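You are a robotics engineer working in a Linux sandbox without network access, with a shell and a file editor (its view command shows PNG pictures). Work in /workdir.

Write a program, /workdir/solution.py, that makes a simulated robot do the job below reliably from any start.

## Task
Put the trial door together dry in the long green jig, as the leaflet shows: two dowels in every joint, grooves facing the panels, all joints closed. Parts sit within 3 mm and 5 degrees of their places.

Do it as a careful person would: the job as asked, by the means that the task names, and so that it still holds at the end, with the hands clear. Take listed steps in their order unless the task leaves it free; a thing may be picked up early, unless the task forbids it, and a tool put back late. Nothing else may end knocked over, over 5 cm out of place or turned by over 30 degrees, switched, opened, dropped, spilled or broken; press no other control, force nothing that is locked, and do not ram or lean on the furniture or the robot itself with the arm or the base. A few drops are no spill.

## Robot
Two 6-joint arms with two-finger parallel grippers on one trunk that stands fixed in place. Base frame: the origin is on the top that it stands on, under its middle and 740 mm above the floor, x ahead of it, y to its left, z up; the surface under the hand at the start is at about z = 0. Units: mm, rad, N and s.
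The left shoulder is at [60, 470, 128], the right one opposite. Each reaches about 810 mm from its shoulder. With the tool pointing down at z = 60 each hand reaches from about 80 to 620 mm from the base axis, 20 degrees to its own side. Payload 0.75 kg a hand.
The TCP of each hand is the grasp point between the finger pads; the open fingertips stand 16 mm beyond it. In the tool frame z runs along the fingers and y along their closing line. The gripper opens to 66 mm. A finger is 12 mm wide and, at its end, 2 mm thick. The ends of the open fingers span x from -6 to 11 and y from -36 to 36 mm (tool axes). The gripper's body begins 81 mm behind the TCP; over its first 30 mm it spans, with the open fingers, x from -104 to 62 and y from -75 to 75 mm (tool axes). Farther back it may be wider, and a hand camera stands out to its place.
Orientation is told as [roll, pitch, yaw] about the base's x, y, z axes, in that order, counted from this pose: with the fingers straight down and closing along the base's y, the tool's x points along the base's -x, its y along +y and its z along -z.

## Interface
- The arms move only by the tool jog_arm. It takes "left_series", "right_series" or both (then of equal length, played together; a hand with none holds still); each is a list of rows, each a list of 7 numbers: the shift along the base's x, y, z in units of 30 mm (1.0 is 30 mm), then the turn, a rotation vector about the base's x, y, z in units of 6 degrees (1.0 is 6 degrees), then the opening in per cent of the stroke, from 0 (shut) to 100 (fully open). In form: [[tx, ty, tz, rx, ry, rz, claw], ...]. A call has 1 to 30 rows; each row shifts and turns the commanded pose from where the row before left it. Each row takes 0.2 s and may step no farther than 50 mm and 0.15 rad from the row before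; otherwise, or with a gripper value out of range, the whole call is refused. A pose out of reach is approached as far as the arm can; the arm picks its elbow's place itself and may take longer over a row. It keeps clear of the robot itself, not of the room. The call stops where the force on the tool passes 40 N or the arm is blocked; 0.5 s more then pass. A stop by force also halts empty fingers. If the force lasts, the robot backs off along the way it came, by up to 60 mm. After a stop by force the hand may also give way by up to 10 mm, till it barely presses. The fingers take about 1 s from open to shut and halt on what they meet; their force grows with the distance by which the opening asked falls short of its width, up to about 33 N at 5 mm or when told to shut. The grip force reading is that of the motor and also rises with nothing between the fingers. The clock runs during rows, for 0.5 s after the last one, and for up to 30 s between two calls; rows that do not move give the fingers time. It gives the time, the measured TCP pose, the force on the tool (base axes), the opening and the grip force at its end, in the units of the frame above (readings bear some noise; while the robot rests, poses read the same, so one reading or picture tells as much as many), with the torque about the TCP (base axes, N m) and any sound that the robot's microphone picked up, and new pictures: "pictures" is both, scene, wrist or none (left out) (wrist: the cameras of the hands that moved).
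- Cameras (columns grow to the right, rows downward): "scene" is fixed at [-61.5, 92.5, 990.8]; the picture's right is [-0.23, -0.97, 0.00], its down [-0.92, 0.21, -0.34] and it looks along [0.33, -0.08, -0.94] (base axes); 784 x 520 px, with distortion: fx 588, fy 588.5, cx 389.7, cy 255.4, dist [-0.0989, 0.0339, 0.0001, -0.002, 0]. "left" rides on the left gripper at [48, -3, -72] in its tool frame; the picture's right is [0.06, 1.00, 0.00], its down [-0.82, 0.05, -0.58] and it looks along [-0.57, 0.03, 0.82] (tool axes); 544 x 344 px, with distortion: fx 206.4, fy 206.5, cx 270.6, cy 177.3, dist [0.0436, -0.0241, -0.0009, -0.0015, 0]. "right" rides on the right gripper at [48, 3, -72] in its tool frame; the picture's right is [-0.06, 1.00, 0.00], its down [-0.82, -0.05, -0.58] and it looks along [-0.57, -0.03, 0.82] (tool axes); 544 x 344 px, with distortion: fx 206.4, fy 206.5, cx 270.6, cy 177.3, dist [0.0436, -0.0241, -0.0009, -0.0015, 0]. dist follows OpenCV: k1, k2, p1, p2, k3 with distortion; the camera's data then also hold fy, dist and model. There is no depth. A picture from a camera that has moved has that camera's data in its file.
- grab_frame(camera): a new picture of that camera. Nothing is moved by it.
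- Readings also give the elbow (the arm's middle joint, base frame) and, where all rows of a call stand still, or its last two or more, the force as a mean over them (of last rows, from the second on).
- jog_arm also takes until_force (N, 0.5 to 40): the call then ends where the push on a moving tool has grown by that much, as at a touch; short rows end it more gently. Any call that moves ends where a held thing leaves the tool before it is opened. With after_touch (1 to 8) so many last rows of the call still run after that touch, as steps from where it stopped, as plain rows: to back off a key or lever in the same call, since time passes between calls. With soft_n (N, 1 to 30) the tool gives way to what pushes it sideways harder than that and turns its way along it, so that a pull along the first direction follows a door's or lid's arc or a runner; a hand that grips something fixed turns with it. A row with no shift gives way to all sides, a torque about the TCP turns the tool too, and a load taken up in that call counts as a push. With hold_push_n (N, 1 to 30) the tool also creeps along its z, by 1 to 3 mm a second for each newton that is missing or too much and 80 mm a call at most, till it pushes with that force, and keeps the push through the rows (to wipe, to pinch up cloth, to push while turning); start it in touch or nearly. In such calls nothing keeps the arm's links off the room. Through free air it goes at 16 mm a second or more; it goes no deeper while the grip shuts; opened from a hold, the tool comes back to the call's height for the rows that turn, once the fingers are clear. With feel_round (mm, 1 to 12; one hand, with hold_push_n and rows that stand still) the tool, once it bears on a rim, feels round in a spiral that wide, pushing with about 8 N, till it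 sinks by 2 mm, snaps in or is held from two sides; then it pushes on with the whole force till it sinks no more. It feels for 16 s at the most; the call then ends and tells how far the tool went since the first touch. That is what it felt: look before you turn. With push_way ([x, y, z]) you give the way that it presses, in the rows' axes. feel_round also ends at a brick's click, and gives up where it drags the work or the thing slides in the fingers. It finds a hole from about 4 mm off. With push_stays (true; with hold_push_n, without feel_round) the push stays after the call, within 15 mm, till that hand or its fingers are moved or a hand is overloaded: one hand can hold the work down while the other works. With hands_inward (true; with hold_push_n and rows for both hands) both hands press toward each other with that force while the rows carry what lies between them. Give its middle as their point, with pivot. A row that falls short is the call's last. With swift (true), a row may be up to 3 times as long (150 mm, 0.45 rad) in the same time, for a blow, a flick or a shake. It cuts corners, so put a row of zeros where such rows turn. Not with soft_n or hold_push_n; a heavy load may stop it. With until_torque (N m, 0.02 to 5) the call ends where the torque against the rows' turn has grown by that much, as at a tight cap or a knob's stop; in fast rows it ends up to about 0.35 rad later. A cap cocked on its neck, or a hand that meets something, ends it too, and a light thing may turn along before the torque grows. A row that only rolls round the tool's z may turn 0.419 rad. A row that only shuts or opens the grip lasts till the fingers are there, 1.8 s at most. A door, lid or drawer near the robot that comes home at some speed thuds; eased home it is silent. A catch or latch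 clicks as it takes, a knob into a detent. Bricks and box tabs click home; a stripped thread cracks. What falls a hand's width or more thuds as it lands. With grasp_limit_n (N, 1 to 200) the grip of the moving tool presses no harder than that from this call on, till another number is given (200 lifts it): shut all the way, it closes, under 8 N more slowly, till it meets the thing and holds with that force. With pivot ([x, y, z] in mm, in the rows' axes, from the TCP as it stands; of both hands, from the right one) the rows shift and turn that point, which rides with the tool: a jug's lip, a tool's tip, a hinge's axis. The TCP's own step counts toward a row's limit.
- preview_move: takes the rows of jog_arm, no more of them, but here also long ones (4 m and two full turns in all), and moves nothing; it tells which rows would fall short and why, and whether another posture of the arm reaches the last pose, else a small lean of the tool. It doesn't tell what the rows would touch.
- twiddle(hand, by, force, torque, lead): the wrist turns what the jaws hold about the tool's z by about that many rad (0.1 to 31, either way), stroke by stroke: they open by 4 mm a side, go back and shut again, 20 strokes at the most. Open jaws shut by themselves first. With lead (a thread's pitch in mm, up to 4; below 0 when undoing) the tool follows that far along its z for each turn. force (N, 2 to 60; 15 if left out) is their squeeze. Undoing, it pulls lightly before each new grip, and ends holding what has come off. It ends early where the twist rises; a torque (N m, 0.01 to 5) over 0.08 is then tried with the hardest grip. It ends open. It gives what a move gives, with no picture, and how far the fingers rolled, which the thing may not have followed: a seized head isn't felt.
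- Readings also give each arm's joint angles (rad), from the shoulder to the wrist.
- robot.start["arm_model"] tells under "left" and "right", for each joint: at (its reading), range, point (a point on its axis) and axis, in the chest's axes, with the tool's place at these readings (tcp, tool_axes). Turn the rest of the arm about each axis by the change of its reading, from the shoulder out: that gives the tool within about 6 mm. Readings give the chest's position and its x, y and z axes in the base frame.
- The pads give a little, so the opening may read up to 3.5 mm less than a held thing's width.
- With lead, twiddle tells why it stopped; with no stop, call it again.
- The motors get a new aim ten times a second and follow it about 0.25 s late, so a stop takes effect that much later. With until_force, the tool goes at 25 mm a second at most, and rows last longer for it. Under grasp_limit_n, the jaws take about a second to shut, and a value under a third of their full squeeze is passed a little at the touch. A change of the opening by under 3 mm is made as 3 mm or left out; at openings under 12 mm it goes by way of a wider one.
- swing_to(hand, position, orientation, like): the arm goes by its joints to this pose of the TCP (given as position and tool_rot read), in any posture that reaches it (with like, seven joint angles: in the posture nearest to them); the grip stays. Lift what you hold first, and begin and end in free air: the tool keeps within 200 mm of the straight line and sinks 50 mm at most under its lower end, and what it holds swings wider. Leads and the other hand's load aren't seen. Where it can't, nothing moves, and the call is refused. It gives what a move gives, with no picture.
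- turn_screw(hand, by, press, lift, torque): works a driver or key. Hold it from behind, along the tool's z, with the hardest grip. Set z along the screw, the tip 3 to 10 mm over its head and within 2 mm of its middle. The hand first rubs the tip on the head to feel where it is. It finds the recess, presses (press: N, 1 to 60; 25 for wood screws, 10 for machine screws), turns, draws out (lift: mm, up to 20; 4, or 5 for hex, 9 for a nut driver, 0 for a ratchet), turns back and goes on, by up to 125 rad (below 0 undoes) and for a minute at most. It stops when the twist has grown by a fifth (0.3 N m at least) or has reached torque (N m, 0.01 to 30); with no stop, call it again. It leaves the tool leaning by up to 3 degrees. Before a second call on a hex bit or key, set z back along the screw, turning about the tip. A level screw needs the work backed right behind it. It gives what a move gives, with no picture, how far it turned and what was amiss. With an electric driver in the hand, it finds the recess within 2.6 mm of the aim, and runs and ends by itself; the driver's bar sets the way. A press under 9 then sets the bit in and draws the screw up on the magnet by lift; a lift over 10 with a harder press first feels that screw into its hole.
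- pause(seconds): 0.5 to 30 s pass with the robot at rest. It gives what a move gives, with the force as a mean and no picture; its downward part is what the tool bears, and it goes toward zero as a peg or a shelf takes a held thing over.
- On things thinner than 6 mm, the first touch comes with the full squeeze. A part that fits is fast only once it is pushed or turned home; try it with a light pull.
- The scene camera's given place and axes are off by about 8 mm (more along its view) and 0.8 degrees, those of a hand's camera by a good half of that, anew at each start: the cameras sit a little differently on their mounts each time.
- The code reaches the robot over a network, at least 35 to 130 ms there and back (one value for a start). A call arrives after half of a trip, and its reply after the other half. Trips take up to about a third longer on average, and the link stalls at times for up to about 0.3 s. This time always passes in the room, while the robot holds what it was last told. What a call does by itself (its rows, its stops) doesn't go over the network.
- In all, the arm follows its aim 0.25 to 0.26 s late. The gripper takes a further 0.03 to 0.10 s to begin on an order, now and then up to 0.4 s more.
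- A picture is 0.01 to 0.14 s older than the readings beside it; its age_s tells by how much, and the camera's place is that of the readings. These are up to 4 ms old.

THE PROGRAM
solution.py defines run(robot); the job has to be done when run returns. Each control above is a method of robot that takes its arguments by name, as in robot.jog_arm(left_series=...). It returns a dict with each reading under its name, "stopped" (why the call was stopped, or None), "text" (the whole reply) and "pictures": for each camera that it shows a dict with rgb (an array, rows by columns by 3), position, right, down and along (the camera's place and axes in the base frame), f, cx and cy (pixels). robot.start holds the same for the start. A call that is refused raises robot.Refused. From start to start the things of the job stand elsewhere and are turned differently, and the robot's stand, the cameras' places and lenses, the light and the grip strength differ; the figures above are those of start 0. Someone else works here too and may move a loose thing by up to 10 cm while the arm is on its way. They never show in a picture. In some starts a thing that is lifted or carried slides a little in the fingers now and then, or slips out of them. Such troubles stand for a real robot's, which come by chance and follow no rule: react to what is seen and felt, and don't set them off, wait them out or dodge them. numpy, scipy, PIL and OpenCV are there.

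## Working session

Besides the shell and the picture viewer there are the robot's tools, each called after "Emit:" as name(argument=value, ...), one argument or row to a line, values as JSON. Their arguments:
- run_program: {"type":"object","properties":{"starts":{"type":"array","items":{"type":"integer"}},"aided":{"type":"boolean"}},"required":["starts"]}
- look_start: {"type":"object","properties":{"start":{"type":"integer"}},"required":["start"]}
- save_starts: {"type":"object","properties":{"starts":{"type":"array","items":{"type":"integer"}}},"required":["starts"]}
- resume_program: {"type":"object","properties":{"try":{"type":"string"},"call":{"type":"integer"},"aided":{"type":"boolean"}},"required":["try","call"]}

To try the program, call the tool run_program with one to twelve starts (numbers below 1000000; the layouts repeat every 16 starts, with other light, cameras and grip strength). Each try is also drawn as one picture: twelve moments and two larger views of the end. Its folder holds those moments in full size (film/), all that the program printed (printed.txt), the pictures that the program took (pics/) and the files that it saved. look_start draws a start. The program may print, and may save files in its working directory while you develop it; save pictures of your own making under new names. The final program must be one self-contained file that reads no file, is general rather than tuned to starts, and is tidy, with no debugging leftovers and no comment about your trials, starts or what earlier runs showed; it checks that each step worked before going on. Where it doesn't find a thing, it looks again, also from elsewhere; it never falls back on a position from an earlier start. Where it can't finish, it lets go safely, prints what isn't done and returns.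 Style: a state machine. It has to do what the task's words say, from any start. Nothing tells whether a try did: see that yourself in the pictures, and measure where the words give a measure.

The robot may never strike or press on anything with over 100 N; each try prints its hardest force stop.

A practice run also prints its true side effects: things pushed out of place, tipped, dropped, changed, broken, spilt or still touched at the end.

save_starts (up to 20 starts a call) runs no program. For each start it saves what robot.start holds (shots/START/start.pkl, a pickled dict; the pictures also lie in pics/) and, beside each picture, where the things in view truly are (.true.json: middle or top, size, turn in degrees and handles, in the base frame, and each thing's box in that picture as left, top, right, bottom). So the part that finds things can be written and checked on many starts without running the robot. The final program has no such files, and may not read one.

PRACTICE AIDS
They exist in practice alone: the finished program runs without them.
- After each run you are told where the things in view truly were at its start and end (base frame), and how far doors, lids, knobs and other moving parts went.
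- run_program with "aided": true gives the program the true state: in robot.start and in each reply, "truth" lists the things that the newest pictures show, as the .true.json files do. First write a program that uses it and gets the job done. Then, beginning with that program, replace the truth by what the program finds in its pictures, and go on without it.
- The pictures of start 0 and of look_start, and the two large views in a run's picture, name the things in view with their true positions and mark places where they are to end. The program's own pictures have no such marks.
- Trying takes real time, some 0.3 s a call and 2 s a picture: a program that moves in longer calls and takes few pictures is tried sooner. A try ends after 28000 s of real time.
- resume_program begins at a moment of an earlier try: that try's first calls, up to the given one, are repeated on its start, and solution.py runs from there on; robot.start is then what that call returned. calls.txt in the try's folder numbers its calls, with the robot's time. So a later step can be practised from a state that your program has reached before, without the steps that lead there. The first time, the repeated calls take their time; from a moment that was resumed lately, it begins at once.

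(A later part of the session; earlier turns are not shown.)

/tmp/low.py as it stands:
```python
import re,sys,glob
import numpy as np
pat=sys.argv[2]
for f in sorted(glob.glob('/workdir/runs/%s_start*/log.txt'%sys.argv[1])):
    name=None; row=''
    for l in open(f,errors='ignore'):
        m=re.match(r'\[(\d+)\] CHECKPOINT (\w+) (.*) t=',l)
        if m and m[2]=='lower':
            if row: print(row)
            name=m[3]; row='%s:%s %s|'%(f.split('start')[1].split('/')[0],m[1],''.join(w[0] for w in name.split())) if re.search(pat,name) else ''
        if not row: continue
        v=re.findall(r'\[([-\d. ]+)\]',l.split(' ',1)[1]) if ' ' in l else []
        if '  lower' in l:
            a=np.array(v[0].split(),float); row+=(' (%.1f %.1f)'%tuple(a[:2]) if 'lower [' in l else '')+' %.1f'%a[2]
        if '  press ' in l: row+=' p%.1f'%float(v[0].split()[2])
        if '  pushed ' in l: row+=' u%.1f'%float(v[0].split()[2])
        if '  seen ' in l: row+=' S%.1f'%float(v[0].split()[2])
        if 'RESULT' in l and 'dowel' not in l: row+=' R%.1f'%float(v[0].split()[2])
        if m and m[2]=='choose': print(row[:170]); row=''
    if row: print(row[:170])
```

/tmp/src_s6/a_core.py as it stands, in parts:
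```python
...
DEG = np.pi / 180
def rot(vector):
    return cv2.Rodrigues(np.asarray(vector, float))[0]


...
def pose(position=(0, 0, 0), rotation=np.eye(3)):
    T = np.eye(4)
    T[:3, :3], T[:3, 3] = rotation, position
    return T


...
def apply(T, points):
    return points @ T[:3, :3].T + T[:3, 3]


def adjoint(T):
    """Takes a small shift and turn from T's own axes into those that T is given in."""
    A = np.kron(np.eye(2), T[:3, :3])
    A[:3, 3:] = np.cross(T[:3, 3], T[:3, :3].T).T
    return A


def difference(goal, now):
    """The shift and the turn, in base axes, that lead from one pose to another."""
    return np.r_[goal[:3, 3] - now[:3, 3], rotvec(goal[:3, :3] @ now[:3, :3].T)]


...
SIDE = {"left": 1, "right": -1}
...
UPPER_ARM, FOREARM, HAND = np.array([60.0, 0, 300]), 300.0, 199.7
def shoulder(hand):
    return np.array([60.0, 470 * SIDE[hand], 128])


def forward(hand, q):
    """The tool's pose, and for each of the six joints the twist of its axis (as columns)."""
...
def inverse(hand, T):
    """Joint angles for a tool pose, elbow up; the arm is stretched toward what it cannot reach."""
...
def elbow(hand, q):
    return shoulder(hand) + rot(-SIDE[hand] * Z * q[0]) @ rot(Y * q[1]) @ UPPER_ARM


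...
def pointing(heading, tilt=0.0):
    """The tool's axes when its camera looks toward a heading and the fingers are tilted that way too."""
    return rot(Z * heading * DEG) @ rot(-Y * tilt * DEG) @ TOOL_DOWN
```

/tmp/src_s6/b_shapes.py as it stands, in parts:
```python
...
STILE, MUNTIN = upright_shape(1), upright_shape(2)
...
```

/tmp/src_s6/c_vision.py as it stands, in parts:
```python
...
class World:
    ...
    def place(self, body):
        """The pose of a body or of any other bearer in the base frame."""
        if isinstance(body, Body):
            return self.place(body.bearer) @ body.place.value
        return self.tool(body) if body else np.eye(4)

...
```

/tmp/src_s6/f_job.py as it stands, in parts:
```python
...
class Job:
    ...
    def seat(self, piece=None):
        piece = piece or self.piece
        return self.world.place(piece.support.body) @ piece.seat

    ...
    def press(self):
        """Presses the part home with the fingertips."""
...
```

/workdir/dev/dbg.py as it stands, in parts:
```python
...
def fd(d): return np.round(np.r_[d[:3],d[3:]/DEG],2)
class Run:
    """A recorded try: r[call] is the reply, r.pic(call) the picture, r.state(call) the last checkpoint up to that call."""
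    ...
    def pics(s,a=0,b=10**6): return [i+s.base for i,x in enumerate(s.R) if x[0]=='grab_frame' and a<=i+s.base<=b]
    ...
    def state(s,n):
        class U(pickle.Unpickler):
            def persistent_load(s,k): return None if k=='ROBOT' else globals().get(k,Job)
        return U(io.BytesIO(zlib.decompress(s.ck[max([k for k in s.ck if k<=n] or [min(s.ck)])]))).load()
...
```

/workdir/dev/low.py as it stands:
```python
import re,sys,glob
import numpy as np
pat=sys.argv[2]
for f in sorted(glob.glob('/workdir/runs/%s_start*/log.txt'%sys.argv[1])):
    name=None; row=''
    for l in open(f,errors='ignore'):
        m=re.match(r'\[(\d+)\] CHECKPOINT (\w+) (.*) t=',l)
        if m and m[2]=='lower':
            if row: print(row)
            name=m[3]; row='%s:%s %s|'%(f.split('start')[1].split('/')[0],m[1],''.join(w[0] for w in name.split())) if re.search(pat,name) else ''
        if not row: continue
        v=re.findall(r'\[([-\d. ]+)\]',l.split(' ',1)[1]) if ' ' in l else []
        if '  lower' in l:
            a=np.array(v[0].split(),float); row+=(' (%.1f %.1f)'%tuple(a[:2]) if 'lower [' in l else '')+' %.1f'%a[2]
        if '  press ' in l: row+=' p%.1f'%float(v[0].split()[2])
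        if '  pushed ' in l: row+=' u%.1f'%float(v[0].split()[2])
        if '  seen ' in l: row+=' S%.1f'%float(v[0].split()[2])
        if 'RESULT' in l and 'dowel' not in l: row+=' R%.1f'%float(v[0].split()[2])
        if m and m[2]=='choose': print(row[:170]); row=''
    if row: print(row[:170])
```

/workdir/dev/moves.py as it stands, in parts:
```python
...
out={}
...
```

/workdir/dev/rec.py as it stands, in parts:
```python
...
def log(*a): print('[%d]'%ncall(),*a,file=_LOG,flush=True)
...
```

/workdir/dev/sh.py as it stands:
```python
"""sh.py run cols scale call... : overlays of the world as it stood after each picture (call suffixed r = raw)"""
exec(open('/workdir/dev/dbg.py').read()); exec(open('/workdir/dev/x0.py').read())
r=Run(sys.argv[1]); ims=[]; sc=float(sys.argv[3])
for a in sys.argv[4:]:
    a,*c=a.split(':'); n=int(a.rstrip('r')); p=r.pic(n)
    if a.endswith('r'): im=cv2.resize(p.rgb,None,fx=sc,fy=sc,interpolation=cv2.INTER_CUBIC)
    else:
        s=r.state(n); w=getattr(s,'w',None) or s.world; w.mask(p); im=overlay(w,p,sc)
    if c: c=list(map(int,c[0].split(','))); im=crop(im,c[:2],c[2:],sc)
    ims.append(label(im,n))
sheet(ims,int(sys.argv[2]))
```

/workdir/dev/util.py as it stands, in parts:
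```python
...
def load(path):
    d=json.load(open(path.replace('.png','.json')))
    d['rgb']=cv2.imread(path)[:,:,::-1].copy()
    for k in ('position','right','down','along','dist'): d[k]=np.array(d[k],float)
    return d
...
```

```bash
cd /workdir && python3 dev/low.py 029 '^(left stile|right stile|muntin|left panel|right panel|bottom)'
```

```text
0:51 br| (0.6 -0.5) 22.6 15.1 u13.1 u12.9 R13.9 u13.3 R11.2 u10.8 R11.4 u10.8 R14.3 u14.0 R13.8 u13.6 R14.1
1:54 br| (-0.3 0.8) 20.1 13.4 u1.8 u-0.3 R-0.1
1:406 ls| (0.4 0.6) 17.6 15.8 u13.0 u5.6 u4.9 S6.0 R6.2 p2.2 p0.3 R0.2
1:499 lp| (-1.3 -0.2) 2.1 1.2 R-0.6
1:550 m| (-0.4 0.1) 19.4 17.5 u13.4 u8.3 u7.5 S9.3 R9.5 p1.7 p0.4 R0.3
1:627 rp| (-0.3 0.9) 4.7 2.3 u0.8 R-1.6
1:670 rs| (-1.5 -1.9) 22.5 18.1 u12.8 u12.4 S14.7 R14.4 p13.4 p12.7 p11.4 p10.2 p7.8 p2.3 p-0.2 R0.1
12:50 br| (0.3 1.2) 18.9 13.2 u5.7 u-0.4 R-0.0
12:320 ls| (-1.2 0.3) 18.1 16.7 u13.9 u7.1 u6.3 S7.1 R7.1 p2.7 p0.1 R-0.1
12:428 lp| (-0.2 -0.9) 5.0 1.9 u1.5 R-1.1
12:466 m| (-0.5 -0.4) 20.6 20.6 20.1 19.7
12:477 m| (-0.2 0.6) 19.3 16.7 u16.3 S17.3 R16.9 p13.8 p12.0 p11.7 p4.2 p-0.1 R0.2 S0.7 R0.3 S0.2 R0.4 S0.5 R0.4
12:591 rp| (-0.8 1.7) 6.8 2.7 u1.4 R-1.2
12:653 rs| (-0.4 0.5) 21.2 19.9 17.5 u16.5 S17.8 R17.7 p13.8 p10.0 p2.6 p0.7 R0.2 S0.3 R0.4 S0.4 R0.7 S0.5 R0.9 S0.6 R0.9
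13:50 br| (1.1 -1.1) 23.7 15.0 u1.9 u2.1 R-0.2
15:47 br| (-0.6 -0.1) 20.5 10.4 u0.6 R-0.2
15:362 rs| (-0.6 -0.1) 17.4 15.3 u15.3 S16.5 R16.1 p13.8 p11.0 p5.7 p0.2 R0.0
15:714 rp| (2.4 1.6) 12.6 12.2 11.7 11.6
2:50 br| (-0.3 -0.0) 21.9 15.4 u8.3 u-1.4 R-0.1
3:50 br| (0.4 0.7) 20.0 12.8 u3.0 u0.0 R-0.1
3:327 rs| (1.1 0.4) 17.2 13.1 u6.6 u-1.0 S0.7 R0.5
3:384 rp| (-0.2 0.6) 2.9 1.3 R0.6
3:423 m| (0.3 -1.1) 19.7 18.2 13.3 u13.8 S14.0 R12.8 p2.7 p-1.1 R-0.2
3:536 lp| (-0.3 -0.2) 6.1 3.0 u1.7 u0.5 R1.0
3:578 ls| (0.2 -0.5) 19.9 19.8 19.4 18.8
3:588 ls| (-0.1 -0.8) 19.6 19.6 19.4 18.8
3:605 ls| (-0.8 0.2) 19.3 19.3 19.1 18.3
3:642 ls| (0.8 -0.1) 19.8 19.7 19.1 18.9
3:652 ls| (0.1 -1.3) 19.6 19.6 19.4 18.7
3:664 ls| (0.9 0.4) 18.8 19.0 18.5 18.0 u17.5 S18.7 R16.5
4:49 br| (0.4 1.2) 19.1 14.8 u7.6 u0.5 R-0.1
4:355 rs| (-0.8 -1.0) 19.9 19.7 19.4 19.2
4:377 rs| (-1.4 1.0) 19.9 19.9 19.8 19.5
4:387 rs| (-0.7 0.5) 19.8 19.7 19.8 19.6
4:404 rs| (0.1 -0.7) 19.6 19.6 19.5 19.3
4:417 rs| (-0.4 -1.3) 19.7 19.7 19.5 19.2
4:430 rs| (1.0 0.4) 18.3 16.5 u15.9 S16.8 R16.8
5:50 br| (-0.1 0.6) 20.9 16.7 u10.7 u-0.1 R-0.0
5:318 ls| (-0.1 0.3) 17.5 16.8 u14.3 u9.7 u8.2 u4.8 S6.2 R6.8 p5.2 p1.2 p-0.1 R0.0
5:410 lp| (0.4 -1.9) 1.7 -9.5 R-8.6
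5:447 m| (-1.3 -0.5) 20.1 20.1 17.4 u15.9 u11.4 u10.9 S12.9 R13.0 p11.7 p9.8 p6.0 p5.2 p4.5 p4.7 p4.6 p5.2 p4.5 p4.5 p4.7 p4.3
6:51 br| (0.0 -0.9) 23.4 19.0 u8.1 u0.1 R-0.1
6:336 ls| (0.2 -0.2) 18.0 16.6 u15.8 S16.4 R16.1 p13.7 p12.4 p10.3 p6.3 p1.8 p-0.3 R0.1
6:434 lp| (-0.4 0.5) 5.5 1.1 R1.1
6:530 m| (-1.0 0.7) 20.2 20.3 19.9 19.7
6:554 m| (-0.0 0.8) 20.1 20.1 19.8 19.5
6:638 m| (-0.1 0.5) 17.9 14.6 u13.2 u10.9 u10.1 S11.3 R11.4 p7.6 p0.3 R-0.0
6:786 rp| (-0.1 0.1) 1.2 0.7 R-0.7
6:830 rs| (-1.2 -1.4) 19.0 16.9 u15.9 S16.9 R16.8 p12.8 p8.8 p3.5 p3.0 p1.7 p0.8 R0.1
7:55 br| (0.0 0.6) 22.2 17.3 u12.1 u0.5 R-0.0
8:51 br| (0.2 0.5) 20.0 14.4 u5.5 u-0.2 R-0.1
```

```bash
cd /workdir && dev/lr 029_start6 1090 1175 150 | grep -v 'lead\|CHECKPOINT$\| grip ' | cut -c1-130 | grep -v '^\[[0-9]*\] *$' | tail -62; python3 -c "
exec(open('dev/dbg.py').read())
r=Run('029_start6'); print([(n,r[n]['args']['camera'][0]) for n in r.pics(1080,1200)])
r=Run('029_start1'); print([(n,r[n]['args']['camera'][0]) for n in r.pics(865,1010)])"
```

```text
[1098] ## push dowel in the right stile t=2173
[1100] ## release dowel in the right stile t=2176
[1104] wider 5 0.89
[1104] look [0.69 0.81 0. 0.88 0.89 0.94]
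[1104] stands 0.9404761904761905 [ 0.17 0.29 16.33 -0.32 -0.22 0.01]
[1104] ## press dowel in the right stile t=2178
[1108] press right 6.1 0.0 10 [ 8.41 1.44 16.44] [-0.2 -1. 11.2]
[1109] press right 6.1 0.0 14 [ 6.87 0.62 15.18] [ 3.6 5.1 21.4]
[1110] press right 6.1 0.0 18 [ 3.55 0.47 14.1 ] [-3.8 -4.9 14.3]
[1111] press right 6.1 0.0 21 [-1.75 0.62 13.08] [ 1.2 -0.2 20.4]
[1112] press right 6.1 0.0 24 [-2.28 1.1 11.46] [-2. -3.4 19. ]
[1113] press right 6.1 0.0 26 [-0.31 2.66 0.84] [ 1.2 1.5 19.3]
[1114] press right 6.1 0.0 26 [-2.64 1.24 0.22] [ 1.4 2.2 31.5]
[1116] left at [-1.29 -0.92 3.7 ]
[1118] ## check dowel in the right stile t=2234
[1118] RESULT dowel in the right stile [-0.12 0.23 0. -0.32 -0.22 0.01] 1
[1118] ## choose dowel in the right stile t=2234
[1118] ## reach dowel in the right stile t=2234
[1122] look [0.9 0.71 0.77]
[1122] ## grasp dowel in the right stile t=2247
[1125] width 4.6 26.6
[1128] wider 5 0.84
[1128] look [0.91 0.73 0.84]
[1128] held 55 [-0.22 1.76 -1.08 2.4 0.19 -0. ]
[1128] ## carry dowel in the right stile t=2256
[1130] watch left 180 45 72 12
[1134] look [0.68 0.79 0. 0.86 0.93]
[1134] held [-0.13 1.69 -1.24 2.28 0.1 -0. ]
[1134] ## poise dowel in the right stile t=2269
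[1135] nudge [-0.47 0.1 0. -0.59 0.83 0.5 ]
[1136] nudge [ 0.91 -0.64 0. -0.67 0.5 -0.09]
[1137] nudge [ 0.25 0.72 0. -0.21 0.85 -0.04]
[1138] nudge [ 0.21 1.22 -0.17 -0.34 0.98 -0.04]
[1140] look [0.7 0.79 0. 0.88 0.92]
[1140] align [ 0.39 0.85 -0.32 -0.47 1.06 0.03]
[1141] nudge [ 0.11 0.07 -0.36 0.11 0.62 0.02]
[1143] wider 5 0.98
[1143] look [0.7 0.8 0. 0.86 0.98]
[1143] align [-0.04 -0.17 -0.56 -0.17 0.7 0.07]
[1143] ## lower dowel in the right stile t=2278
[1144] lower [ 0.16 0.45 18.82 -0.18 0.67 0.06] [ 0.1 -0.5 2.8]
[1145] lower 0 [ 0.19 0.58 17.5 -0.4 0.79 0.06] [-3.43 -5.04 3.14]
[1145] ## push dowel in the right stile t=2282
[1147] ## release dowel in the right stile t=2285
[1151] look [0.69 0.78 0. 0.88 0.93]
[1151] stands 0.9333333333333333 [ 0.14 0.37 17.69 -0.77 0.37 -0. ]
[1151] ## press dowel in the right stile t=2288
[1157] press right 3.0 0.0 10 [6.53 4.08 6.67] [-0.3 0.1 1.3]
[1158] press right 3.0 0.0 14 [ 4.61 4.31 -10.95] [2.8 4. 4.9]
[1159] left at [ 4.61 4.31 -10.95]
[1161] TROUBLE press the fingers found nothing to press on
[1161] ## recover dowel in the right stile t=2311
[1164] wider 5 0.67
[1164] wider 25 0.74
[1164] wider 25 0.75
[1164] look [0.6 0.79 0. 0.75 0.17]
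[1164] ## press dowel in the right stile t=2313
[1171] press right 4.6 0.0 10 [28.08 2.81 1.74] [-3. -2.9 -2.6]
[1172] press right 4.6 0.0 14 [ 26.89 1.53 -12.97] [1.1 0.7 8. ]
[1173] left at [ 26.89 1.64 -12.68]
[1175] TROUBLE press the fingers found nothing to press on
[1175] ## recover dowel in the right stile t=2338
[(1083, 'l'), (1084, 'r'), (1089, 'l'), (1090, 'r'), (1094, 'l'), (1095, 'r'), (1103, 'l'), (1104, 'r'), (1122, 'r'), (1128, 'r'), (1133, 'l'), (1134, 'r'), (1139, 'l'), (1140, 'r'), (1142, 'l'), (1143, 'r'), (1150, 'l'), (1151, 'r'), (1163, 'l'), (1164, 'r'), (1177, 'l'), (1178, 'r'), (1193, 'l'), (1194, 'r')]
[(866, 'r'), (867, 'l'), (872, 'r'), (873, 'l'), (875, 'r'), (876, 'l'), (883, 'r'), (884, 'l'), (896, 'r'), (897, 'l'), (910, 'r'), (915, 'r'), (920, 'l'), (921, 'r'), (924, 'l'), (925, 'r'), (930, 'l'), (931, 'r'), (933, 'l'), (934, 'r'), (941, 'l'), (942, 'r'), (958, 'r'), (964, 'r'), (969, 'l'), (970, 'r'), (974, 'l'), (975, 'r'), (982, 'l'), (983, 'r'), (993, 'l'), (994, 'r'), (1008, 'r'), (1009, 'l'), (1010, 'r')]
```

```bash
cd /workdir && cat > dev/lean.py <<'E'
"""lean.py RUN from to: rail roll and upright tops (x,y off) in the jig frame at each state change"""
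exec(open('/workdir/dev/dbg.py').read())
r=Run(sys.argv[1]); last=None
for n in sorted(r.ck):
    if not int(sys.argv[2])<=n<=int(sys.argv[3]) or r[n]['call']!='grab_frame': continue
    j=r.state(n); w=j.world; J=inv(w.place(j.jig)); ps=[p for p in dict.fromkeys(j.done+j.todo) if p.body]
    if not ps: continue
    d=fd(difference(J@w.place(ps[0].body),ps[0].seat)); s='rail %.1f %.1f roll %.2f |'%(d[0],d[1],d[4])
    for p in ps:
        if p.shape in (STILE,MUNTIN):
            t=apply(J@w.place(p.body),180*Z)-apply(ps[0].seat@p.seat,180*Z); s+=' (%.1f %.1f)'%tuple(t[:2])
    key=(j.state,id(j.piece),len(j.done))
    if (j.state,len(j.done))!=last: print(n,j.state,''.join(x[0] for x in j.piece.name.split()),s)
    last=(j.state,len(j.done))
E
python3 dev/lean.py 029_start6 330 1160
```

```text
330 poise ls rail 0.3 0.6 roll -0.44 |
336 lower ls rail 0.3 0.7 roll -0.42 |
342 push ls rail 0.3 0.7 roll -0.41 |
348 press ls rail 0.3 0.4 roll -0.36 | (-2.0 0.6)
365 reach lp rail 0.3 0.4 roll -0.34 | (-0.6 -0.1)
368 grasp lp rail 0.3 0.4 roll -0.34 | (-0.6 -0.1)
374 carry lp rail 0.3 0.4 roll -0.34 | (-0.5 -0.1)
380 slide lp rail 0.3 0.4 roll -0.33 | (8.0 -0.4)
418 poise lp rail 0.3 0.5 roll -0.32 | (-1.2 1.6)
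434 lower lp rail 0.3 0.3 roll -0.33 | (-2.9 -2.4)
441 reach m rail 0.2 0.2 roll -0.33 | (-2.1 -2.5)
446 grasp m rail 0.2 0.2 roll -0.33 | (-2.1 -2.5)
451 carry m rail 0.2 0.2 roll -0.33 | (-2.1 -2.5)
458 slide m rail 0.3 -0.1 roll -0.32 | (-2.0 -2.6)
470 poise m rail 0.3 -0.3 roll -0.40 | (-1.9 -2.6)
497 recover m rail 0.3 0.1 roll -0.57 | (-2.1 -2.3)
505 slide m rail 0.3 -0.1 roll -0.60 | (-2.2 -2.4)
518 poise m rail 0.3 1.4 roll -1.53 | (-5.7 -0.6)
530 lower m rail 0.3 1.1 roll -1.70 | (-6.2 -0.9)
537 poise m rail 0.4 1.1 roll -1.71 | (-6.3 -0.9)
554 lower m rail 0.4 0.4 roll -1.80 | (-6.6 -1.6)
561 recover m rail 0.4 -0.2 roll -1.60 | (-5.7 -2.5)
566 slide m rail 0.5 -1.5 roll -1.42 | (-5.0 -3.7)
583 poise m rail 0.2 -1.0 roll -1.55 | (-5.8 -4.2)
614 recover m rail 0.1 -1.0 roll -1.34 | (-5.1 -3.8)
622 slide m rail 0.0 -1.0 roll -1.32 | (-5.1 -3.8)
635 poise m rail 0.1 -1.0 roll -1.36 | (-5.2 -3.7)
638 lower m rail 0.0 -0.8 roll -1.39 | (-5.3 -3.5)
646 push m rail 0.0 -0.8 roll -1.39 | (-5.3 -3.5)
654 press m rail 0.2 -1.1 roll -1.38 | (-5.1 -3.7) (-4.1 -0.7)
666 reach rp rail 0.3 -1.1 roll -1.38 | (-5.1 -3.7) (-4.6 -0.5)
670 grasp rp rail 0.3 -1.1 roll -1.38 | (-5.1 -3.7) (-4.6 -0.5)
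675 carry rp rail 0.3 -1.1 roll -1.38 | (-5.1 -3.7) (-4.6 -0.6)
681 slide rp rail 0.5 -0.9 roll -1.41 | (-5.0 -3.5) (-5.2 -0.5)
707 recover rp rail 0.6 -0.7 roll -1.51 | (-5.3 -3.1) (-6.0 0.8)
715 slide rp rail 0.6 -0.6 roll -1.54 | (-5.4 -3.1) (-5.9 0.9)
736 recover rp rail 0.7 -0.5 roll -1.68 | (-5.8 -2.9) (-5.5 1.1)
744 slide rp rail 0.8 -0.5 roll -1.73 | (-6.0 -2.9) (-5.9 1.2)
783 poise rp rail 0.8 0.0 roll -1.91 | (-6.6 -2.3) (-7.7 3.5)
786 lower rp rail 0.9 0.1 roll -1.94 | (-6.7 -2.2) (-7.7 3.7)
793 reach rs rail 0.9 0.2 roll -1.95 | (-6.7 -2.1) (-5.7 3.7)
799 grasp rs rail 0.9 0.2 roll -1.94 | (-6.7 -2.1) (-5.7 3.7)
805 carry rs rail 0.9 0.2 roll -1.94 | (-6.7 -2.1) (-5.7 3.7)
812 slide rs rail 0.9 0.3 roll -1.98 | (-6.7 -2.1) (-5.6 3.5)
825 poise rs rail 0.9 0.5 roll -2.52 | (-8.8 -1.6) (-7.4 3.8)
830 lower rs rail 1.0 0.5 roll -2.51 | (-8.7 -1.6) (-7.3 3.7)
836 push rs rail 1.0 0.5 roll -2.67 | (-9.3 -1.6) (-7.8 3.8)
844 press rs rail 1.0 0.5 roll -2.23 | (-7.6 -1.6) (-6.2 3.8) (-4.5 1.8)
869 reach ditls rail 1.0 0.6 roll -2.12 | (-7.2 -1.6) (-5.9 3.9) (-6.9 2.2)
871 grasp ditls rail 1.0 0.6 roll -2.12 | (-7.2 -1.6) (-5.9 3.9) (-6.9 2.2)
878 carry ditls rail 1.0 0.6 roll -2.13 | (-7.2 -1.6) (-5.9 3.9) (-7.0 2.2)
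883 poise ditls rail 1.0 0.7 roll -2.02 | (-4.2 1.9) (-5.5 4.1) (-7.0 2.3)
886 lower ditls rail 1.0 0.7 roll -2.02 | (-4.2 1.8) (-5.5 4.1) (-7.0 2.2)
894 press ditls rail 1.0 0.6 roll -2.00 | (-3.4 0.4) (-5.4 4.1) (-6.9 2.2)
910 grasp ditls rail 1.0 0.6 roll -2.00 | (-3.4 0.4) (-5.4 4.1) (-7.0 2.2)
915 carry ditls rail 1.0 0.6 roll -2.00 | (-3.4 0.4) (-5.4 4.1) (-7.0 2.2)
921 poise ditls rail 1.0 0.6 roll -2.00 | (-2.9 0.3) (-5.4 4.1) (-7.0 2.2)
930 lower ditls rail 1.0 0.6 roll -2.00 | (-2.8 0.1) (-5.4 4.1) (-6.9 2.2)
938 press ditls rail 1.0 0.6 roll -2.00 | (-1.6 -0.3) (-5.4 4.1) (-6.9 2.2)
952 grasp ditm rail 1.0 0.6 roll -2.00 | (-1.6 -0.3) (-5.4 4.1) (-6.9 2.2)
959 carry ditm rail 1.0 0.6 roll -2.00 | (-1.7 -0.3) (-5.5 4.1) (-6.9 2.2)
965 poise ditm rail 0.9 0.3 roll -1.69 | (-1.6 -0.3) (-3.2 2.5) (-6.8 1.9)
972 lower ditm rail 0.9 0.2 roll -1.69 | (-1.6 -0.3) (-3.2 1.5) (-6.8 1.8)
981 press ditm rail 0.9 0.2 roll -1.68 | (-1.6 -0.4) (-1.2 0.3) (-6.8 1.8)
1001 grasp ditm rail 0.9 0.2 roll -1.68 | (-1.6 -0.4) (-1.2 0.3) (-6.8 1.8)
1007 carry ditm rail 0.9 0.2 roll -1.69 | (-1.6 -0.4) (-1.2 0.3) (-6.8 1.8)
1013 poise ditm rail 0.9 0.1 roll -1.67 | (-1.6 -0.4) (-0.6 0.1) (-6.7 1.7)
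1040 lower ditm rail 0.9 -0.0 roll -1.65 | (-1.6 -0.5) (-0.6 -0.5) (-6.7 1.5)
1049 press ditm rail 0.9 -0.0 roll -1.64 | (-1.5 -0.5) (1.1 -1.1) (-6.7 1.5)
1066 grasp ditrs rail 0.9 -0.0 roll -1.64 | (-1.5 -0.5) (1.1 -1.0) (-6.7 1.5)
1072 carry ditrs rail 0.9 -0.0 roll -1.64 | (-1.5 -0.5) (1.1 -1.0) (-6.7 1.5)
1078 poise ditrs rail 0.9 -0.3 roll -1.61 | (-1.5 -0.7) (1.1 -1.1) (-1.8 0.3)
1095 lower ditrs rail 1.0 -0.4 roll -1.61 | (-1.4 -0.8) (1.1 -1.2) (-2.0 0.2)
1104 press ditrs rail 1.0 -0.4 roll -1.62 | (-1.4 -0.8) (1.1 -1.2) (1.9 1.9)
1122 grasp ditrs rail 1.0 -0.4 roll -1.62 | (-1.4 -0.8) (1.1 -1.2) (1.8 1.9)
1128 carry ditrs rail 1.0 -0.4 roll -1.62 | (-1.5 -0.8) (1.1 -1.2) (1.8 1.9)
1134 poise ditrs rail 1.0 -0.4 roll -1.63 | (-1.5 -0.8) (1.1 -1.2) (-0.0 1.9)
1143 lower ditrs rail 1.0 -0.4 roll -1.63 | (-1.5 -0.8) (1.1 -1.2) (-0.2 1.9)
1151 press ditrs rail 1.0 -0.5 roll -1.63 | (-1.5 -0.9) (1.1 -1.2) (0.4 1.8)
```

```bash
cd /workdir
dev/lq 029_start5 345 425 | cut -c1-130; python3 -c "
exec(open('dev/dbg.py').read())
r=Run('029_start5'); print([(n,r[n]['args']['camera'][0]) for n in r.pics(355,425)])"
```

```text
[347] RESULT left stile [ 1.48 0.48 0.02 -0.21 0.43 0.09] 0.95
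[355] wider 5 0.85
[355] held 55 [-0.61 -1.07 4.47 -0.08 0.08 -0.28]
[361] wider 5 0.87
[361] wider 5 0.9
[361] held [-1.6 -1.2 3.93 -0.29 0.48 -0.42]
[367] align [-3.05 0.45 -1.08 0.06 -0.17 -0.1 ]
[373] wider 5 0.89
[373] wider 5 0.91
[373] align [-1.77 -0.34 1.2 0.15 0.41 -0.37]
[379] align [-1.52 0.63 -0.59 -0.03 -0.14 -0.33]
[385] align [-1.04 1.98 1.58 0.89 -0.17 -0.26]
[387] slid [ 1.84 1.95 2.19 3.13 -0.6 0.46] [ -7.5 -13.3 -6.2]
[389] wider 5 0.96
[389] wider 5 0.96
[389] wider 5 0.72
[389] wider 5 0.81
[389] slid [ 1.4 -4.42 0.53 1.09 -0.18 0.5 ]
[392] wider 5 0.64
[392] wider 5 0.92
[392] wider 25 0.99
[392] wider 25 0.99
[392] wider 5 0.85
[392] swung [ 2.24 -0.75 -4.59 -1.57 -0.45 0.93] [ 1.04 3.33 -4.65 -1.57 -0.45 0.93] [1.92 2.44 1.82]
[398] wider 25 0.89
[398] align [ 0.89 -1.73 0. -0.29 0.53 0.4 ]
[404] align [ 1.93 -1.86 -1.1 -0.25 -0.12 0.28]
[410] wider 5 0.94
[410] wider 5 0.56
[410] wider 25 0.67
[410] align [-0.71 -1.26 0. -0.06 0.44 0.79]
[411] lower [ 0.41 -1.94 1.69 -0.34 0.28 0.93] [ -6.7 -10.2 -4. ]
[412] lower 0 [ 0.47 -5.84 -9.49 -1.55 0.54 1.07] [-2.59 -4.76 0.59]
[417] wider 5 0.51
[417] wider 25 0.58
[417] RESULT left panel [-3.54 -2.04 -8.55 0.26 -1.16 -0.53] 0.58
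[(355, 'r'), (360, 'l'), (361, 'r'), (366, 'l'), (367, 'r'), (372, 'l'), (373, 'r'), (378, 'l'), (379, 'r'), (384, 'l'), (385, 'r'), (388, 'l'), (389, 'r'), (391, 'l'), (392, 'r'), (397, 'l'), (398, 'r'), (403, 'l'), (404, 'r'), (409, 'l'), (410, 'r'), (416, 'l'), (417, 'r'), (422, 'l')]
```

```bash
cd /workdir && python3 dev/sh.py 029_start5 3 1.2 384 385 391 392 416r 417r && dev/lr 029_start5 361 385 100 | grep nudge | head -8
```

```text
[362] nudge [-3.1 0.58 -1.07 0.28 0.13 -0.02]
[363] nudge [-2.06 0.72 -0.14 0.31 0.12 -0.42]
[364] nudge [-1.63 0.31 -0.61 0.11 -0.23 -0.37]
[365] nudge [-3.31 0.3 -1.14 0.02 -0.24 -0.06]
[368] nudge [-3.09 0.65 0.18 0.35 0.23 -0.12]
[369] nudge [-2.23 -0.9 -2.34 0.01 0.19 -0.25]
[370] nudge [-1.98 -1.03 -2.44 -0.01 0.13 -0.2 ]
[371] nudge [-0.43 -0.14 1.28 0.23 -0.06 -0.39]
```

View /workdir/pics/a.png

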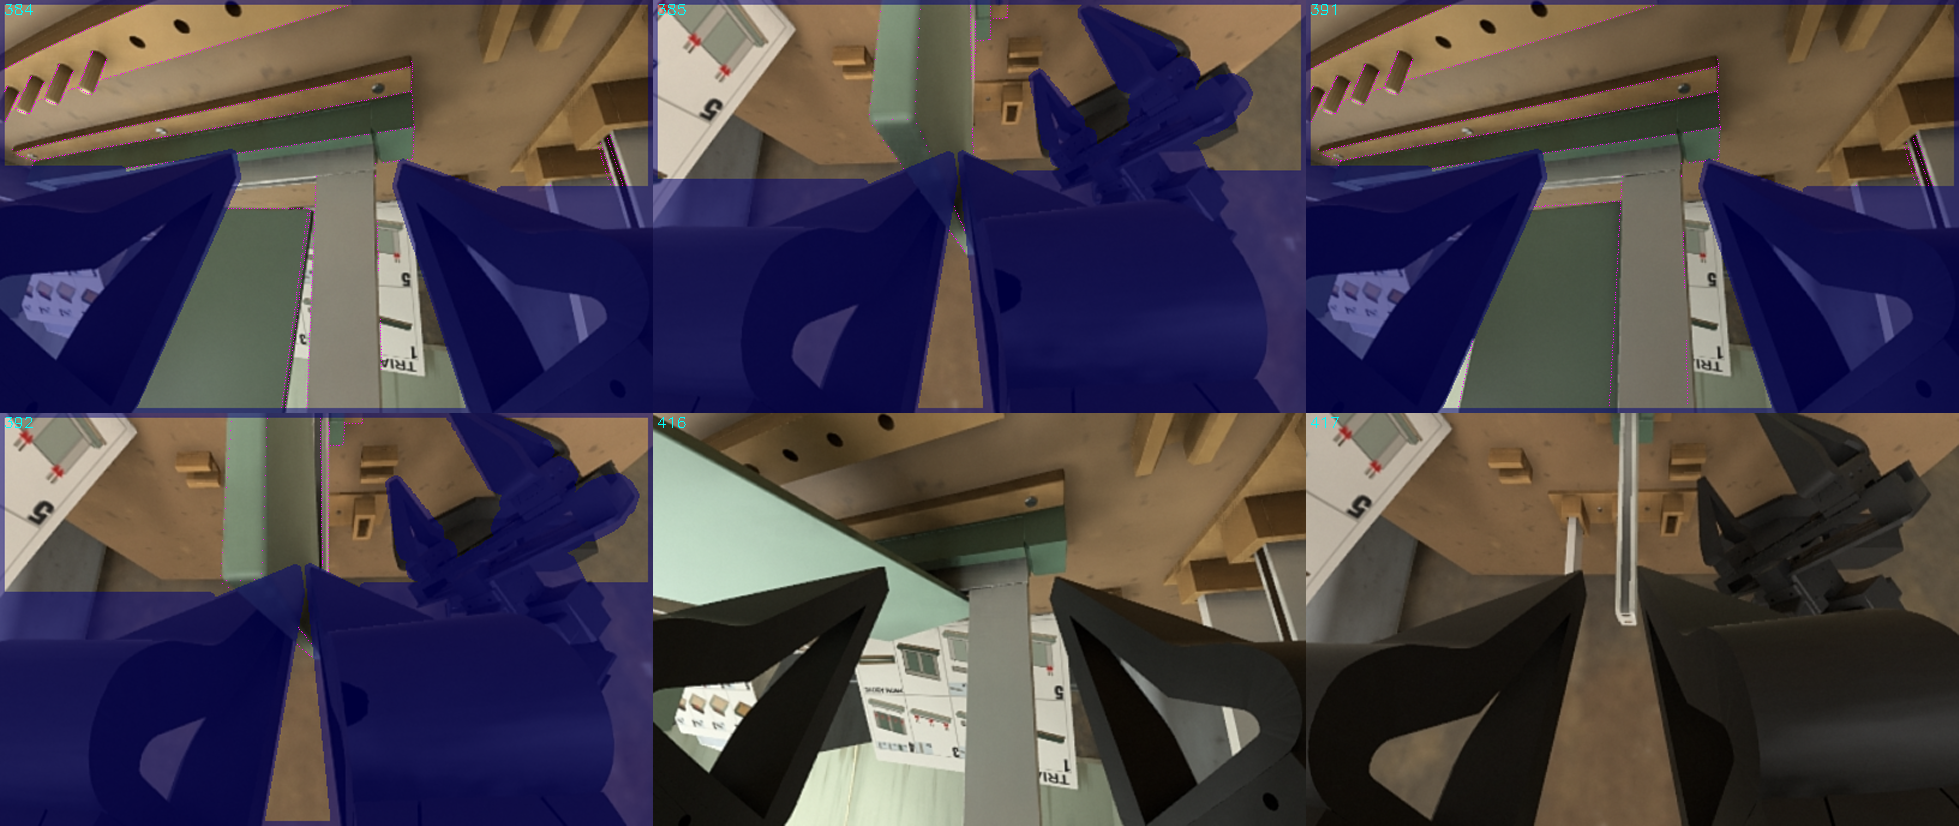

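```bash
cd /workdir
cat dev/moves.py; sed -n 1,60p dev/x5.py
```

```text
"""moves.py RUN: extracts joint command sequences and end readings of all jog/swing calls -> /tmp/moves_RUN.pkl"""
exec(open('/workdir/dev/dbg.py').read())
import re
out={}
for d in sorted(glob.glob('/workdir/runs/%s_start*'%sys.argv[1])):
    R=pickle.load(open(d+'/rec.pkl','rb')); free=set((int(m[1]),m[2]) for m in re.finditer(r'\[(\d+)\] +lead (\w+)',open(d+'/log.txt').read()))
    for h in SIDE:
        aim=None; L=[]
        for n,(c,k,r) in enumerate(R):
            if c=='swing_to' and k['hand']==h:
                aim=pose(k['position'],Rotation.from_euler('xyz',k['orientation']).as_matrix()@TOOL_DOWN); L.append((n,'swing',np.array([inverse(h,aim)]),read_posture(r,h),np.delete(r[h+'_joint angles'],2)))
            elif c=='jog_arm' and h+'_series' in k and aim is not None:
                C=[inverse(h,aim)]
                for row in k[h+'_series']: aim=shifted(aim,np.array(row[:6])*ROW_UNITS); C.append(inverse(h,aim))
                L.append((n,'free' if (n,h) in free else 'other',np.array(C),read_posture(r,h),np.delete(r[h+'_joint angles'],2)))
        out[d.split('start')[1],h]=L
pickle.dump(out,open('/tmp/moves_%s.pkl'%sys.argv[1],'wb'))
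@recorded
def run(robot):
    rig=Rig(robot); w=rig.world
    for hand in SIDE:
        if w.tool(hand)[2, 3] < 280:
            rig.play({hand: [raised(rig.arms[hand].aim, up) for up in (20, 40, 60)]})
        rig.swing(hand, inverse(hand,HOME[hand]))
    P={h:pose((400,440*SIDE[h],300),pointing(0)) for h in SIDE}
    def jog(rows): rig.take(robot.jog_arm(**{h+'_series':[[*map(float,r),100.] for r in rows] for h in SIDE}))
    tx,ty,tz,rx,ry,rz=np.eye(6); res={}
    T={'y.05':lambda s:[.05*ty],'y.2':lambda s:[.2*s*ty],'y.8':lambda s:[.8*s*ty],'y.05 z.5':lambda s:[.05*ty+.5*s*tz],'y.05 r.1':lambda s:[.05*ty-.1*rz],
       'y.002':lambda s:[.002*ty]*25,'y.005':lambda s:[.005*ty]*10,'y.01':lambda s:[.01*ty]*5,'r.004':lambda s:[.004*rz]*25,'r.008':lambda s:[.008*rz]*15,'r.015':lambda s:[.015*rz]*8,'r.12':lambda s:[.12*rz],
       'r1':lambda s:[s*rz],'r1 y.05':lambda s:[s*rz,.05*ty],'y.8 y.002':lambda s:[.8*s*ty,.002*s*ty]}
    for name,f in T.items():
        for h in SIDE: rig.swing(h,inverse(h,P[h]))
        out=[]
        for k in range(16):
            jog(f((-1)**k)+[0*ty]*3); out.append([w.q[h] for h in SIDE])
        res[name]=np.array(out)
    pickle.dump(res,open('res.pkl','wb'))
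```

```bash
cd /workdir && python3 dev/moves.py 029 && cat > dev/leadfit.py <<'E'
exec(open('/workdir/dev/dbg.py').read())
M=pickle.load(open('/tmp/moves_%s.pkl'%sys.argv[1],'rb'))
H=np.array([.17,1.08,.65,.25,.36,.2])
def levers(h,q):
    T,ax=forward(h,q); e=elbow(h,q); w=apply(T,-HAND*Z); c=apply(T,-100*Z); s=shoulder(h)
    u=rot(-SIDE[h]*Z*q[0])@X
    return (e-s)@u,(w-e)@u,(c-w)@u,-(adjoint(pose(-c))@ax)[2]
D=[[] for _ in range(6)]
for (s,h),L in M.items():
    prev=None
    for n,kind,C,q,raw in L:
        if kind=='free' and prev is not None:
            for j in range(6):
                c=C[:,j]/DEG; d=np.diff(c); d=d[np.abs(d)>.02]
                if not len(d): continue
                sg=np.sign(d[-1]); k=len(d)
                while k and np.sign(d[k-1])==sg: k-=1
                run=abs(d[k:].sum()); moved=(q[j]-prev[j])/DEG*sg
                if (k==0 and moved>.35) or run>2*H[j]+.6:
                    a,b,c3,g=levers(h,q); D[j].append((int(s),SIDE[h],sg,c[-1]-q[j]/DEG,abs(d[-1]),a,b,c3,g[j],q[2]/DEG,q[4]/DEG))
        prev=q
for j in range(6):
    A=np.array(D[j]); print('joint',j+1,len(A))
    for sg in (-1,1):
        for lab,sel in (('small',A[:,4]<1.5),('large',A[:,4]>=1.5)):
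            B=A[(A[:,2]==sg)&sel]; F={1:B[:,5:8],2:B[:,6:8]}.get(j,B[:,8:9] if j in (3,4) else B[:,:0])/100
            F=np.c_[np.ones(len(B)),F,B[:,4]]; k=np.linalg.lstsq(F,B[:,3],rcond=None)[0]; e=B[:,3]-F@k
            g=[e[(B[:,0]==s)&(B[:,1]==h)].mean() for s in set(B[:,0]) for h in (1,-1) if ((B[:,0]==s)&(B[:,1]==h)).sum()>20]
            print('  ',sg,lab,len(B),np.round(k,3).tolist(),'sd %.2f -> %.2f; per arm %.2f'%(B[:,3].std(),e.std(),np.std(g) if g else 0),'q5<35: %.2f'%e[B[:,10]<35].std() if (B[:,10]<35).sum()>5 else '','q3<45: %.2f'%e[B[:,9]<45].std() if (B[:,9]<45).sum()>5 else '')
E
python3 dev/leadfit.py 029
```

```text
joint 1 774
   -1 small 363 [-0.142, -0.026] sd 0.14 -> 0.14; per arm 0.03 q5<35: 0.17 q3<45: 0.09
   -1 large 129 [-0.149, -0.013] sd 0.17 -> 0.17; per arm 0.00  
   1 small 200 [0.165, -0.023] sd 0.16 -> 0.16; per arm 0.01 q5<35: 0.12 q3<45: 0.08
   1 large 82 [0.281, -0.055] sd 0.16 -> 0.15; per arm 0.00  
joint 2 1466
   -1 small 682 [-0.08, -0.557, -0.505, -0.225, -0.021] sd 0.52 -> 0.26; per arm 0.09  q3<45: 0.90
   -1 large 80 [-0.519, -0.591, -0.24, -0.458, -0.144] sd 0.61 -> 0.23; per arm 0.00  
   1 small 520 [0.537, -0.158, -0.199, -0.101, 0.032] sd 0.23 -> 0.20; per arm 0.05 q5<35: 0.17 q3<45: 0.27
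   1 large 184 [0.059, -0.168, -0.065, 0.082, 0.057] sd 0.38 -> 0.36; per arm 0.00 q5<35: 0.24 q3<45: 0.84
joint 3 1557
   -1 small 606 [-0.938, 0.127, -0.065, -0.132] sd 0.34 -> 0.33; per arm 0.11 q5<35: 0.24 q3<45: 0.65
   -1 large 289 [-0.713, 0.013, -0.54, -0.055] sd 0.66 -> 0.64; per arm 0.10 q5<35: 0.35 q3<45: 1.36
   1 small 529 [0.179, -0.032, -0.009, 0.118] sd 0.33 -> 0.33; per arm 0.06 q5<35: 0.40 q3<45: 0.82
   1 large 133 [0.168, -0.046, 0.021, 0.065] sd 0.30 -> 0.29; per arm 0.00  
joint 4 957
   -1 small 389 [-0.062, -0.607, -0.054] sd 0.26 -> 0.21; per arm 0.06 q5<35: 0.51 q3<45: 0.20
   -1 large 62 [-0.243, -0.992, 0.021] sd 0.42 -> 0.38; per arm 0.00 q5<35: 0.63 
   1 small 385 [0.055, -0.643, 0.15] sd 0.28 -> 0.23; per arm 0.07 q5<35: 0.46 q3<45: 0.14
   1 large 121 [0.126, -0.508, 0.021] sd 0.27 -> 0.22; per arm 0.00 q5<35: 0.63 
joint 5 1671
   -1 small 623 [-0.149, -0.262, -0.163] sd 0.27 -> 0.25; per arm 0.04 q5<35: 0.18 q3<45: 0.49
   -1 large 179 [-0.3, -0.358, -0.017] sd 0.23 -> 0.23; per arm 0.00 q5<35: 0.26 
   1 small 559 [0.064, -0.279, 0.076] sd 0.25 -> 0.25; per arm 0.04 q5<35: 0.23 q3<45: 0.41
   1 large 310 [0.246, 0.173, 0.001] sd 0.38 -> 0.38; per arm 0.06  q3<45: 0.82
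joint 6 1232
   -1 small 471 [-0.078, -0.13] sd 0.27 -> 0.27; per arm 0.07 q5<35: 0.49 q3<45: 0.22
   -1 large 229 [-0.163, -0.012] sd 0.23 -> 0.23; per arm 0.00  
   1 small 357 [0.018, 0.2] sd 0.29 -> 0.28; per arm 0.09 q5<35: 0.64 q3<45: 0.21
   1 large 175 [0.304, -0.005] sd 0.35 -> 0.35; per arm 0.00 q5<35: 0.65 q3<45: 0.17
```

```bash
cd /workdir && cat > dev/leadfit.py <<'E'
"""leadfit.py RUN: fits centre and half band of each joint's play against the lever of the hand's weight"""
exec(open('/workdir/dev/dbg.py').read())
M=pickle.load(open('/tmp/moves_%s.pkl'%sys.argv[1],'rb'))
H=np.array([.17,1.2,.65,.25,.36,.2])
D=[[] for _ in range(6)]
for (s,h),L in M.items():
    prev=None
    for n,kind,C,q,raw in L:
        if kind=='free' and prev is not None:
            T,ax=forward(h,q); J=adjoint(pose(-T[:3,3]))@ax; sd=np.hypot(norm(inv(J)*np.repeat([.38,.13*DEG],3),axis=1)/DEG,.05)
            G=np.array([-(adjoint(pose(-apply(T,p)))@ax)[2] for p in (-100*Z,X-100*Z,-99*Z)]); G[1:]-=G[0]
            for j in range(6):
                c=C[:,j]/DEG; d=np.diff(c); d=d[np.abs(d)>.02]
                if not len(d): continue
                sg=np.sign(d[-1]); k=len(d)
                while k and np.sign(d[k-1])==sg: k-=1
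                if abs(d[k:].sum())>2*H[j]+3*sd[j]: D[j].append((int(s),SIDE[h],sg,c[-1]-q[j]/DEG,d[-1],*G[:,j],sd[j]))
        prev=q
for x0,z0 in ((0,0),(-15,0),(15,0)):
  print('com',x0,z0-100)
  for j in range(6):
    A=np.array(D[j]); g=(A[:,5]+x0*A[:,6]+z0*A[:,7])/100; sg=A[:,2]
    F=np.c_[np.ones(len(A)),g,sg,sg*abs(g),A[:,4]]; w=1/A[:,8]
    for _ in range(8):
        k=np.linalg.solve((F*w[:,None]).T@(F*w[:,None])+np.eye(5),(F*w[:,None]).T@(A[:,3]*w)); e=A[:,3]-F@k; w=1/A[:,8]/np.sqrt(1+(e/A[:,8]/2)**2)
    print('  ',j+1,len(A),np.round(k,3).tolist(),'mad %.3f chi %.2f'%(1.48*np.median(abs(e)),1.48*np.median(abs(e/A[:,8]))))
E
python3 dev/leadfit.py 029
```

```text
com 0 -100
   1 784 [-0.004, 0.0, 0.148, 0.0, 0.002] mad 0.137 chi 1.38
   2 940 [0.212, -0.344, 0.135, 0.209, 0.028] mad 0.191 chi 1.48
   3 1381 [-0.039, -0.084, 0.19, 0.081, 0.041] mad 0.260 chi 1.37
   4 752 [0.027, -0.545, 0.136, 0.039, 0.01] mad 0.187 chi 1.11
   5 1436 [-0.07, -0.313, 0.201, 0.052, 0.029] mad 0.219 chi 1.13
   6 985 [0.011, 0.0, 0.2, 0.0, 0.006] mad 0.213 chi 1.12
com -15 -100
   1 784 [-0.004, 0.0, 0.148, 0.0, 0.002] mad 0.137 chi 1.38
   2 940 [0.215, -0.336, 0.144, 0.201, 0.028] mad 0.191 chi 1.47
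   3 1381 [-0.105, -0.059, 0.21, 0.072, 0.041] mad 0.261 chi 1.36
   4 752 [0.005, -0.448, 0.128, 0.064, 0.007] mad 0.182 chi 1.13
   5 1436 [-0.047, -0.274, 0.193, 0.103, 0.027] mad 0.216 chi 1.13
   6 985 [0.011, 0.355, 0.198, 0.429, 0.006] mad 0.212 chi 1.12
com 15 -100
   1 784 [-0.004, 0.0, 0.148, 0.0, 0.002] mad 0.137 chi 1.38
   2 940 [0.199, -0.35, 0.128, 0.217, 0.028] mad 0.194 chi 1.47
   3 1381 [-0.024, -0.092, 0.211, 0.076, 0.041] mad 0.259 chi 1.35
   4 752 [0.055, -0.563, 0.141, 0.001, 0.02] mad 0.197 chi 1.16
   5 1436 [-0.092, -0.251, 0.194, 0.051, 0.031] mad 0.223 chi 1.14
   6 985 [0.011, -0.355, 0.198, 0.429, 0.006] mad 0.212 chi 1.12
```

```bash
cd /workdir
cat > /tmp/simn.py <<'E'
exec(open('/workdir/dev/dbg.py').read())
rng=np.random.default_rng(1); H=np.array([.12,.97,.48,.17,.25,.11])*DEG; N=np.repeat([.38,.13*DEG],3)
def case(name,T,tip,lim):
    h='left'; q0=inverse(h,T); ax=forward(h,q0)[1]; J=adjoint(pose(-T[:3,3]))@ax; Ji=inv(J); E=adjoint(pose(-tip))@ax; W=E/lim[:,None]
    SC=norm(Ji*N,axis=1); out=[]
    for mode in ('joint','trans'):
        ns=[]; sk=[]
        for rep in range(150):
            q=Ji@(rng.normal(size=6)*np.repeat([1.2,.15*DEG],3)); c=q+H*rng.choice([-1,1],6); n=rng.normal(size=6)*N; b=rng.normal(size=6)*.05*DEG
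            for k in range(25):
                if (abs(W@q)<1).all(): break
                if mode=='joint':
                    ch=[]
                    for used in list(product((0,1),repeat=6))[1:]:
                        d=np.linalg.lstsq(W*used,-W@q,rcond=1e-9)[0]*used; left=abs(W@(q+d)); ch.append((norm(np.maximum(left,8*left-4))**2+norm(W*used*SC)**2,d))
                    d=min(ch,key=lambda x:x[0])[1]; c=q+d+H*np.sign(d); n=rng.normal(size=6)*N
                else:
                    D=rng.normal(size=(600,3))*(3,5,6)+(J@(q-c))[:3]; S=rng.normal(size=(30,6))*N
                    C=c+(D@Ji[:,:3].T)[:,None]+S@Ji.T; Q=np.clip(q,C-H,C+H); e=Q@W.T
                    c=c+Ji[:,:3]@D[np.log(1+(e**2).sum(-1)).mean(1).argmin()]; n[:3]=rng.normal(size=3)*.38
                cc=c+Ji@n+b; q=np.clip(q,cc-H,cc+H)
            ns.append(k)
            cc=q+Ji@(rng.normal(size=6)*N)+b; q2=np.clip(q,cc-H,cc+H); sk.append((E@(q2-q))[:2])
        out.append('%s mean %.1f >12: %.2f'%(mode,np.mean(ns),np.mean(np.array(ns)>12)))
    print(name,np.round(q0/DEG),out,'sink sd',np.std(sk,0))
L=lambda a:np.array([a,a,1.5,.014,.014,.025])
case('dowel near',pose((320,200,80),pointing(-90,0)),np.array([320,200,55.]),L(.35))
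case('dowel mid',pose((320,0,80),pointing(-90,18)),np.array([320,0,55.]),L(.35))
case('stile near',pose((320,200,250),pointing(-90,6)),np.array([320,200,75.]),L(.4))
case('muntin',pose((320,50,250),pointing(-90,33)),np.array([320,50,75.]),L(.4))
case('stile far',pose((320,-100,250),pointing(-90,57)),np.array([320,-100,75.]),L(.4))
E
python3 /tmp/simn.py
```

```text
dowel near [ 46.   9. 108.  -0.  63. -44.] ['joint mean 2.9 >12: 0.01', 'trans mean 9.2 >12: 0.31'] sink sd [0.2 0.2]
dowel mid [ 58.  29.  79.  11.  58. -37.] ['joint mean 3.4 >12: 0.01', 'trans mean 10.3 >12: 0.35'] sink sd [0.26 0.27]
stile near [ 44.   0.  86.   4.  90. -46.] ['joint mean 3.0 >12: 0.01', 'trans mean 8.2 >12: 0.26'] sink sd [0.2  0.23]
muntin [ 50.   9.  81.  23.  66. -45.] ['joint mean 2.9 >12: 0.01', 'trans mean 10.6 >12: 0.37'] sink sd [0.39 0.38]
stile far [ 57.  25.  69.  42.  43. -53.] ['joint mean 4.8 >12: 0.07', 'trans mean 11.3 >12: 0.39'] sink sd [0.44 0.5 ]
```

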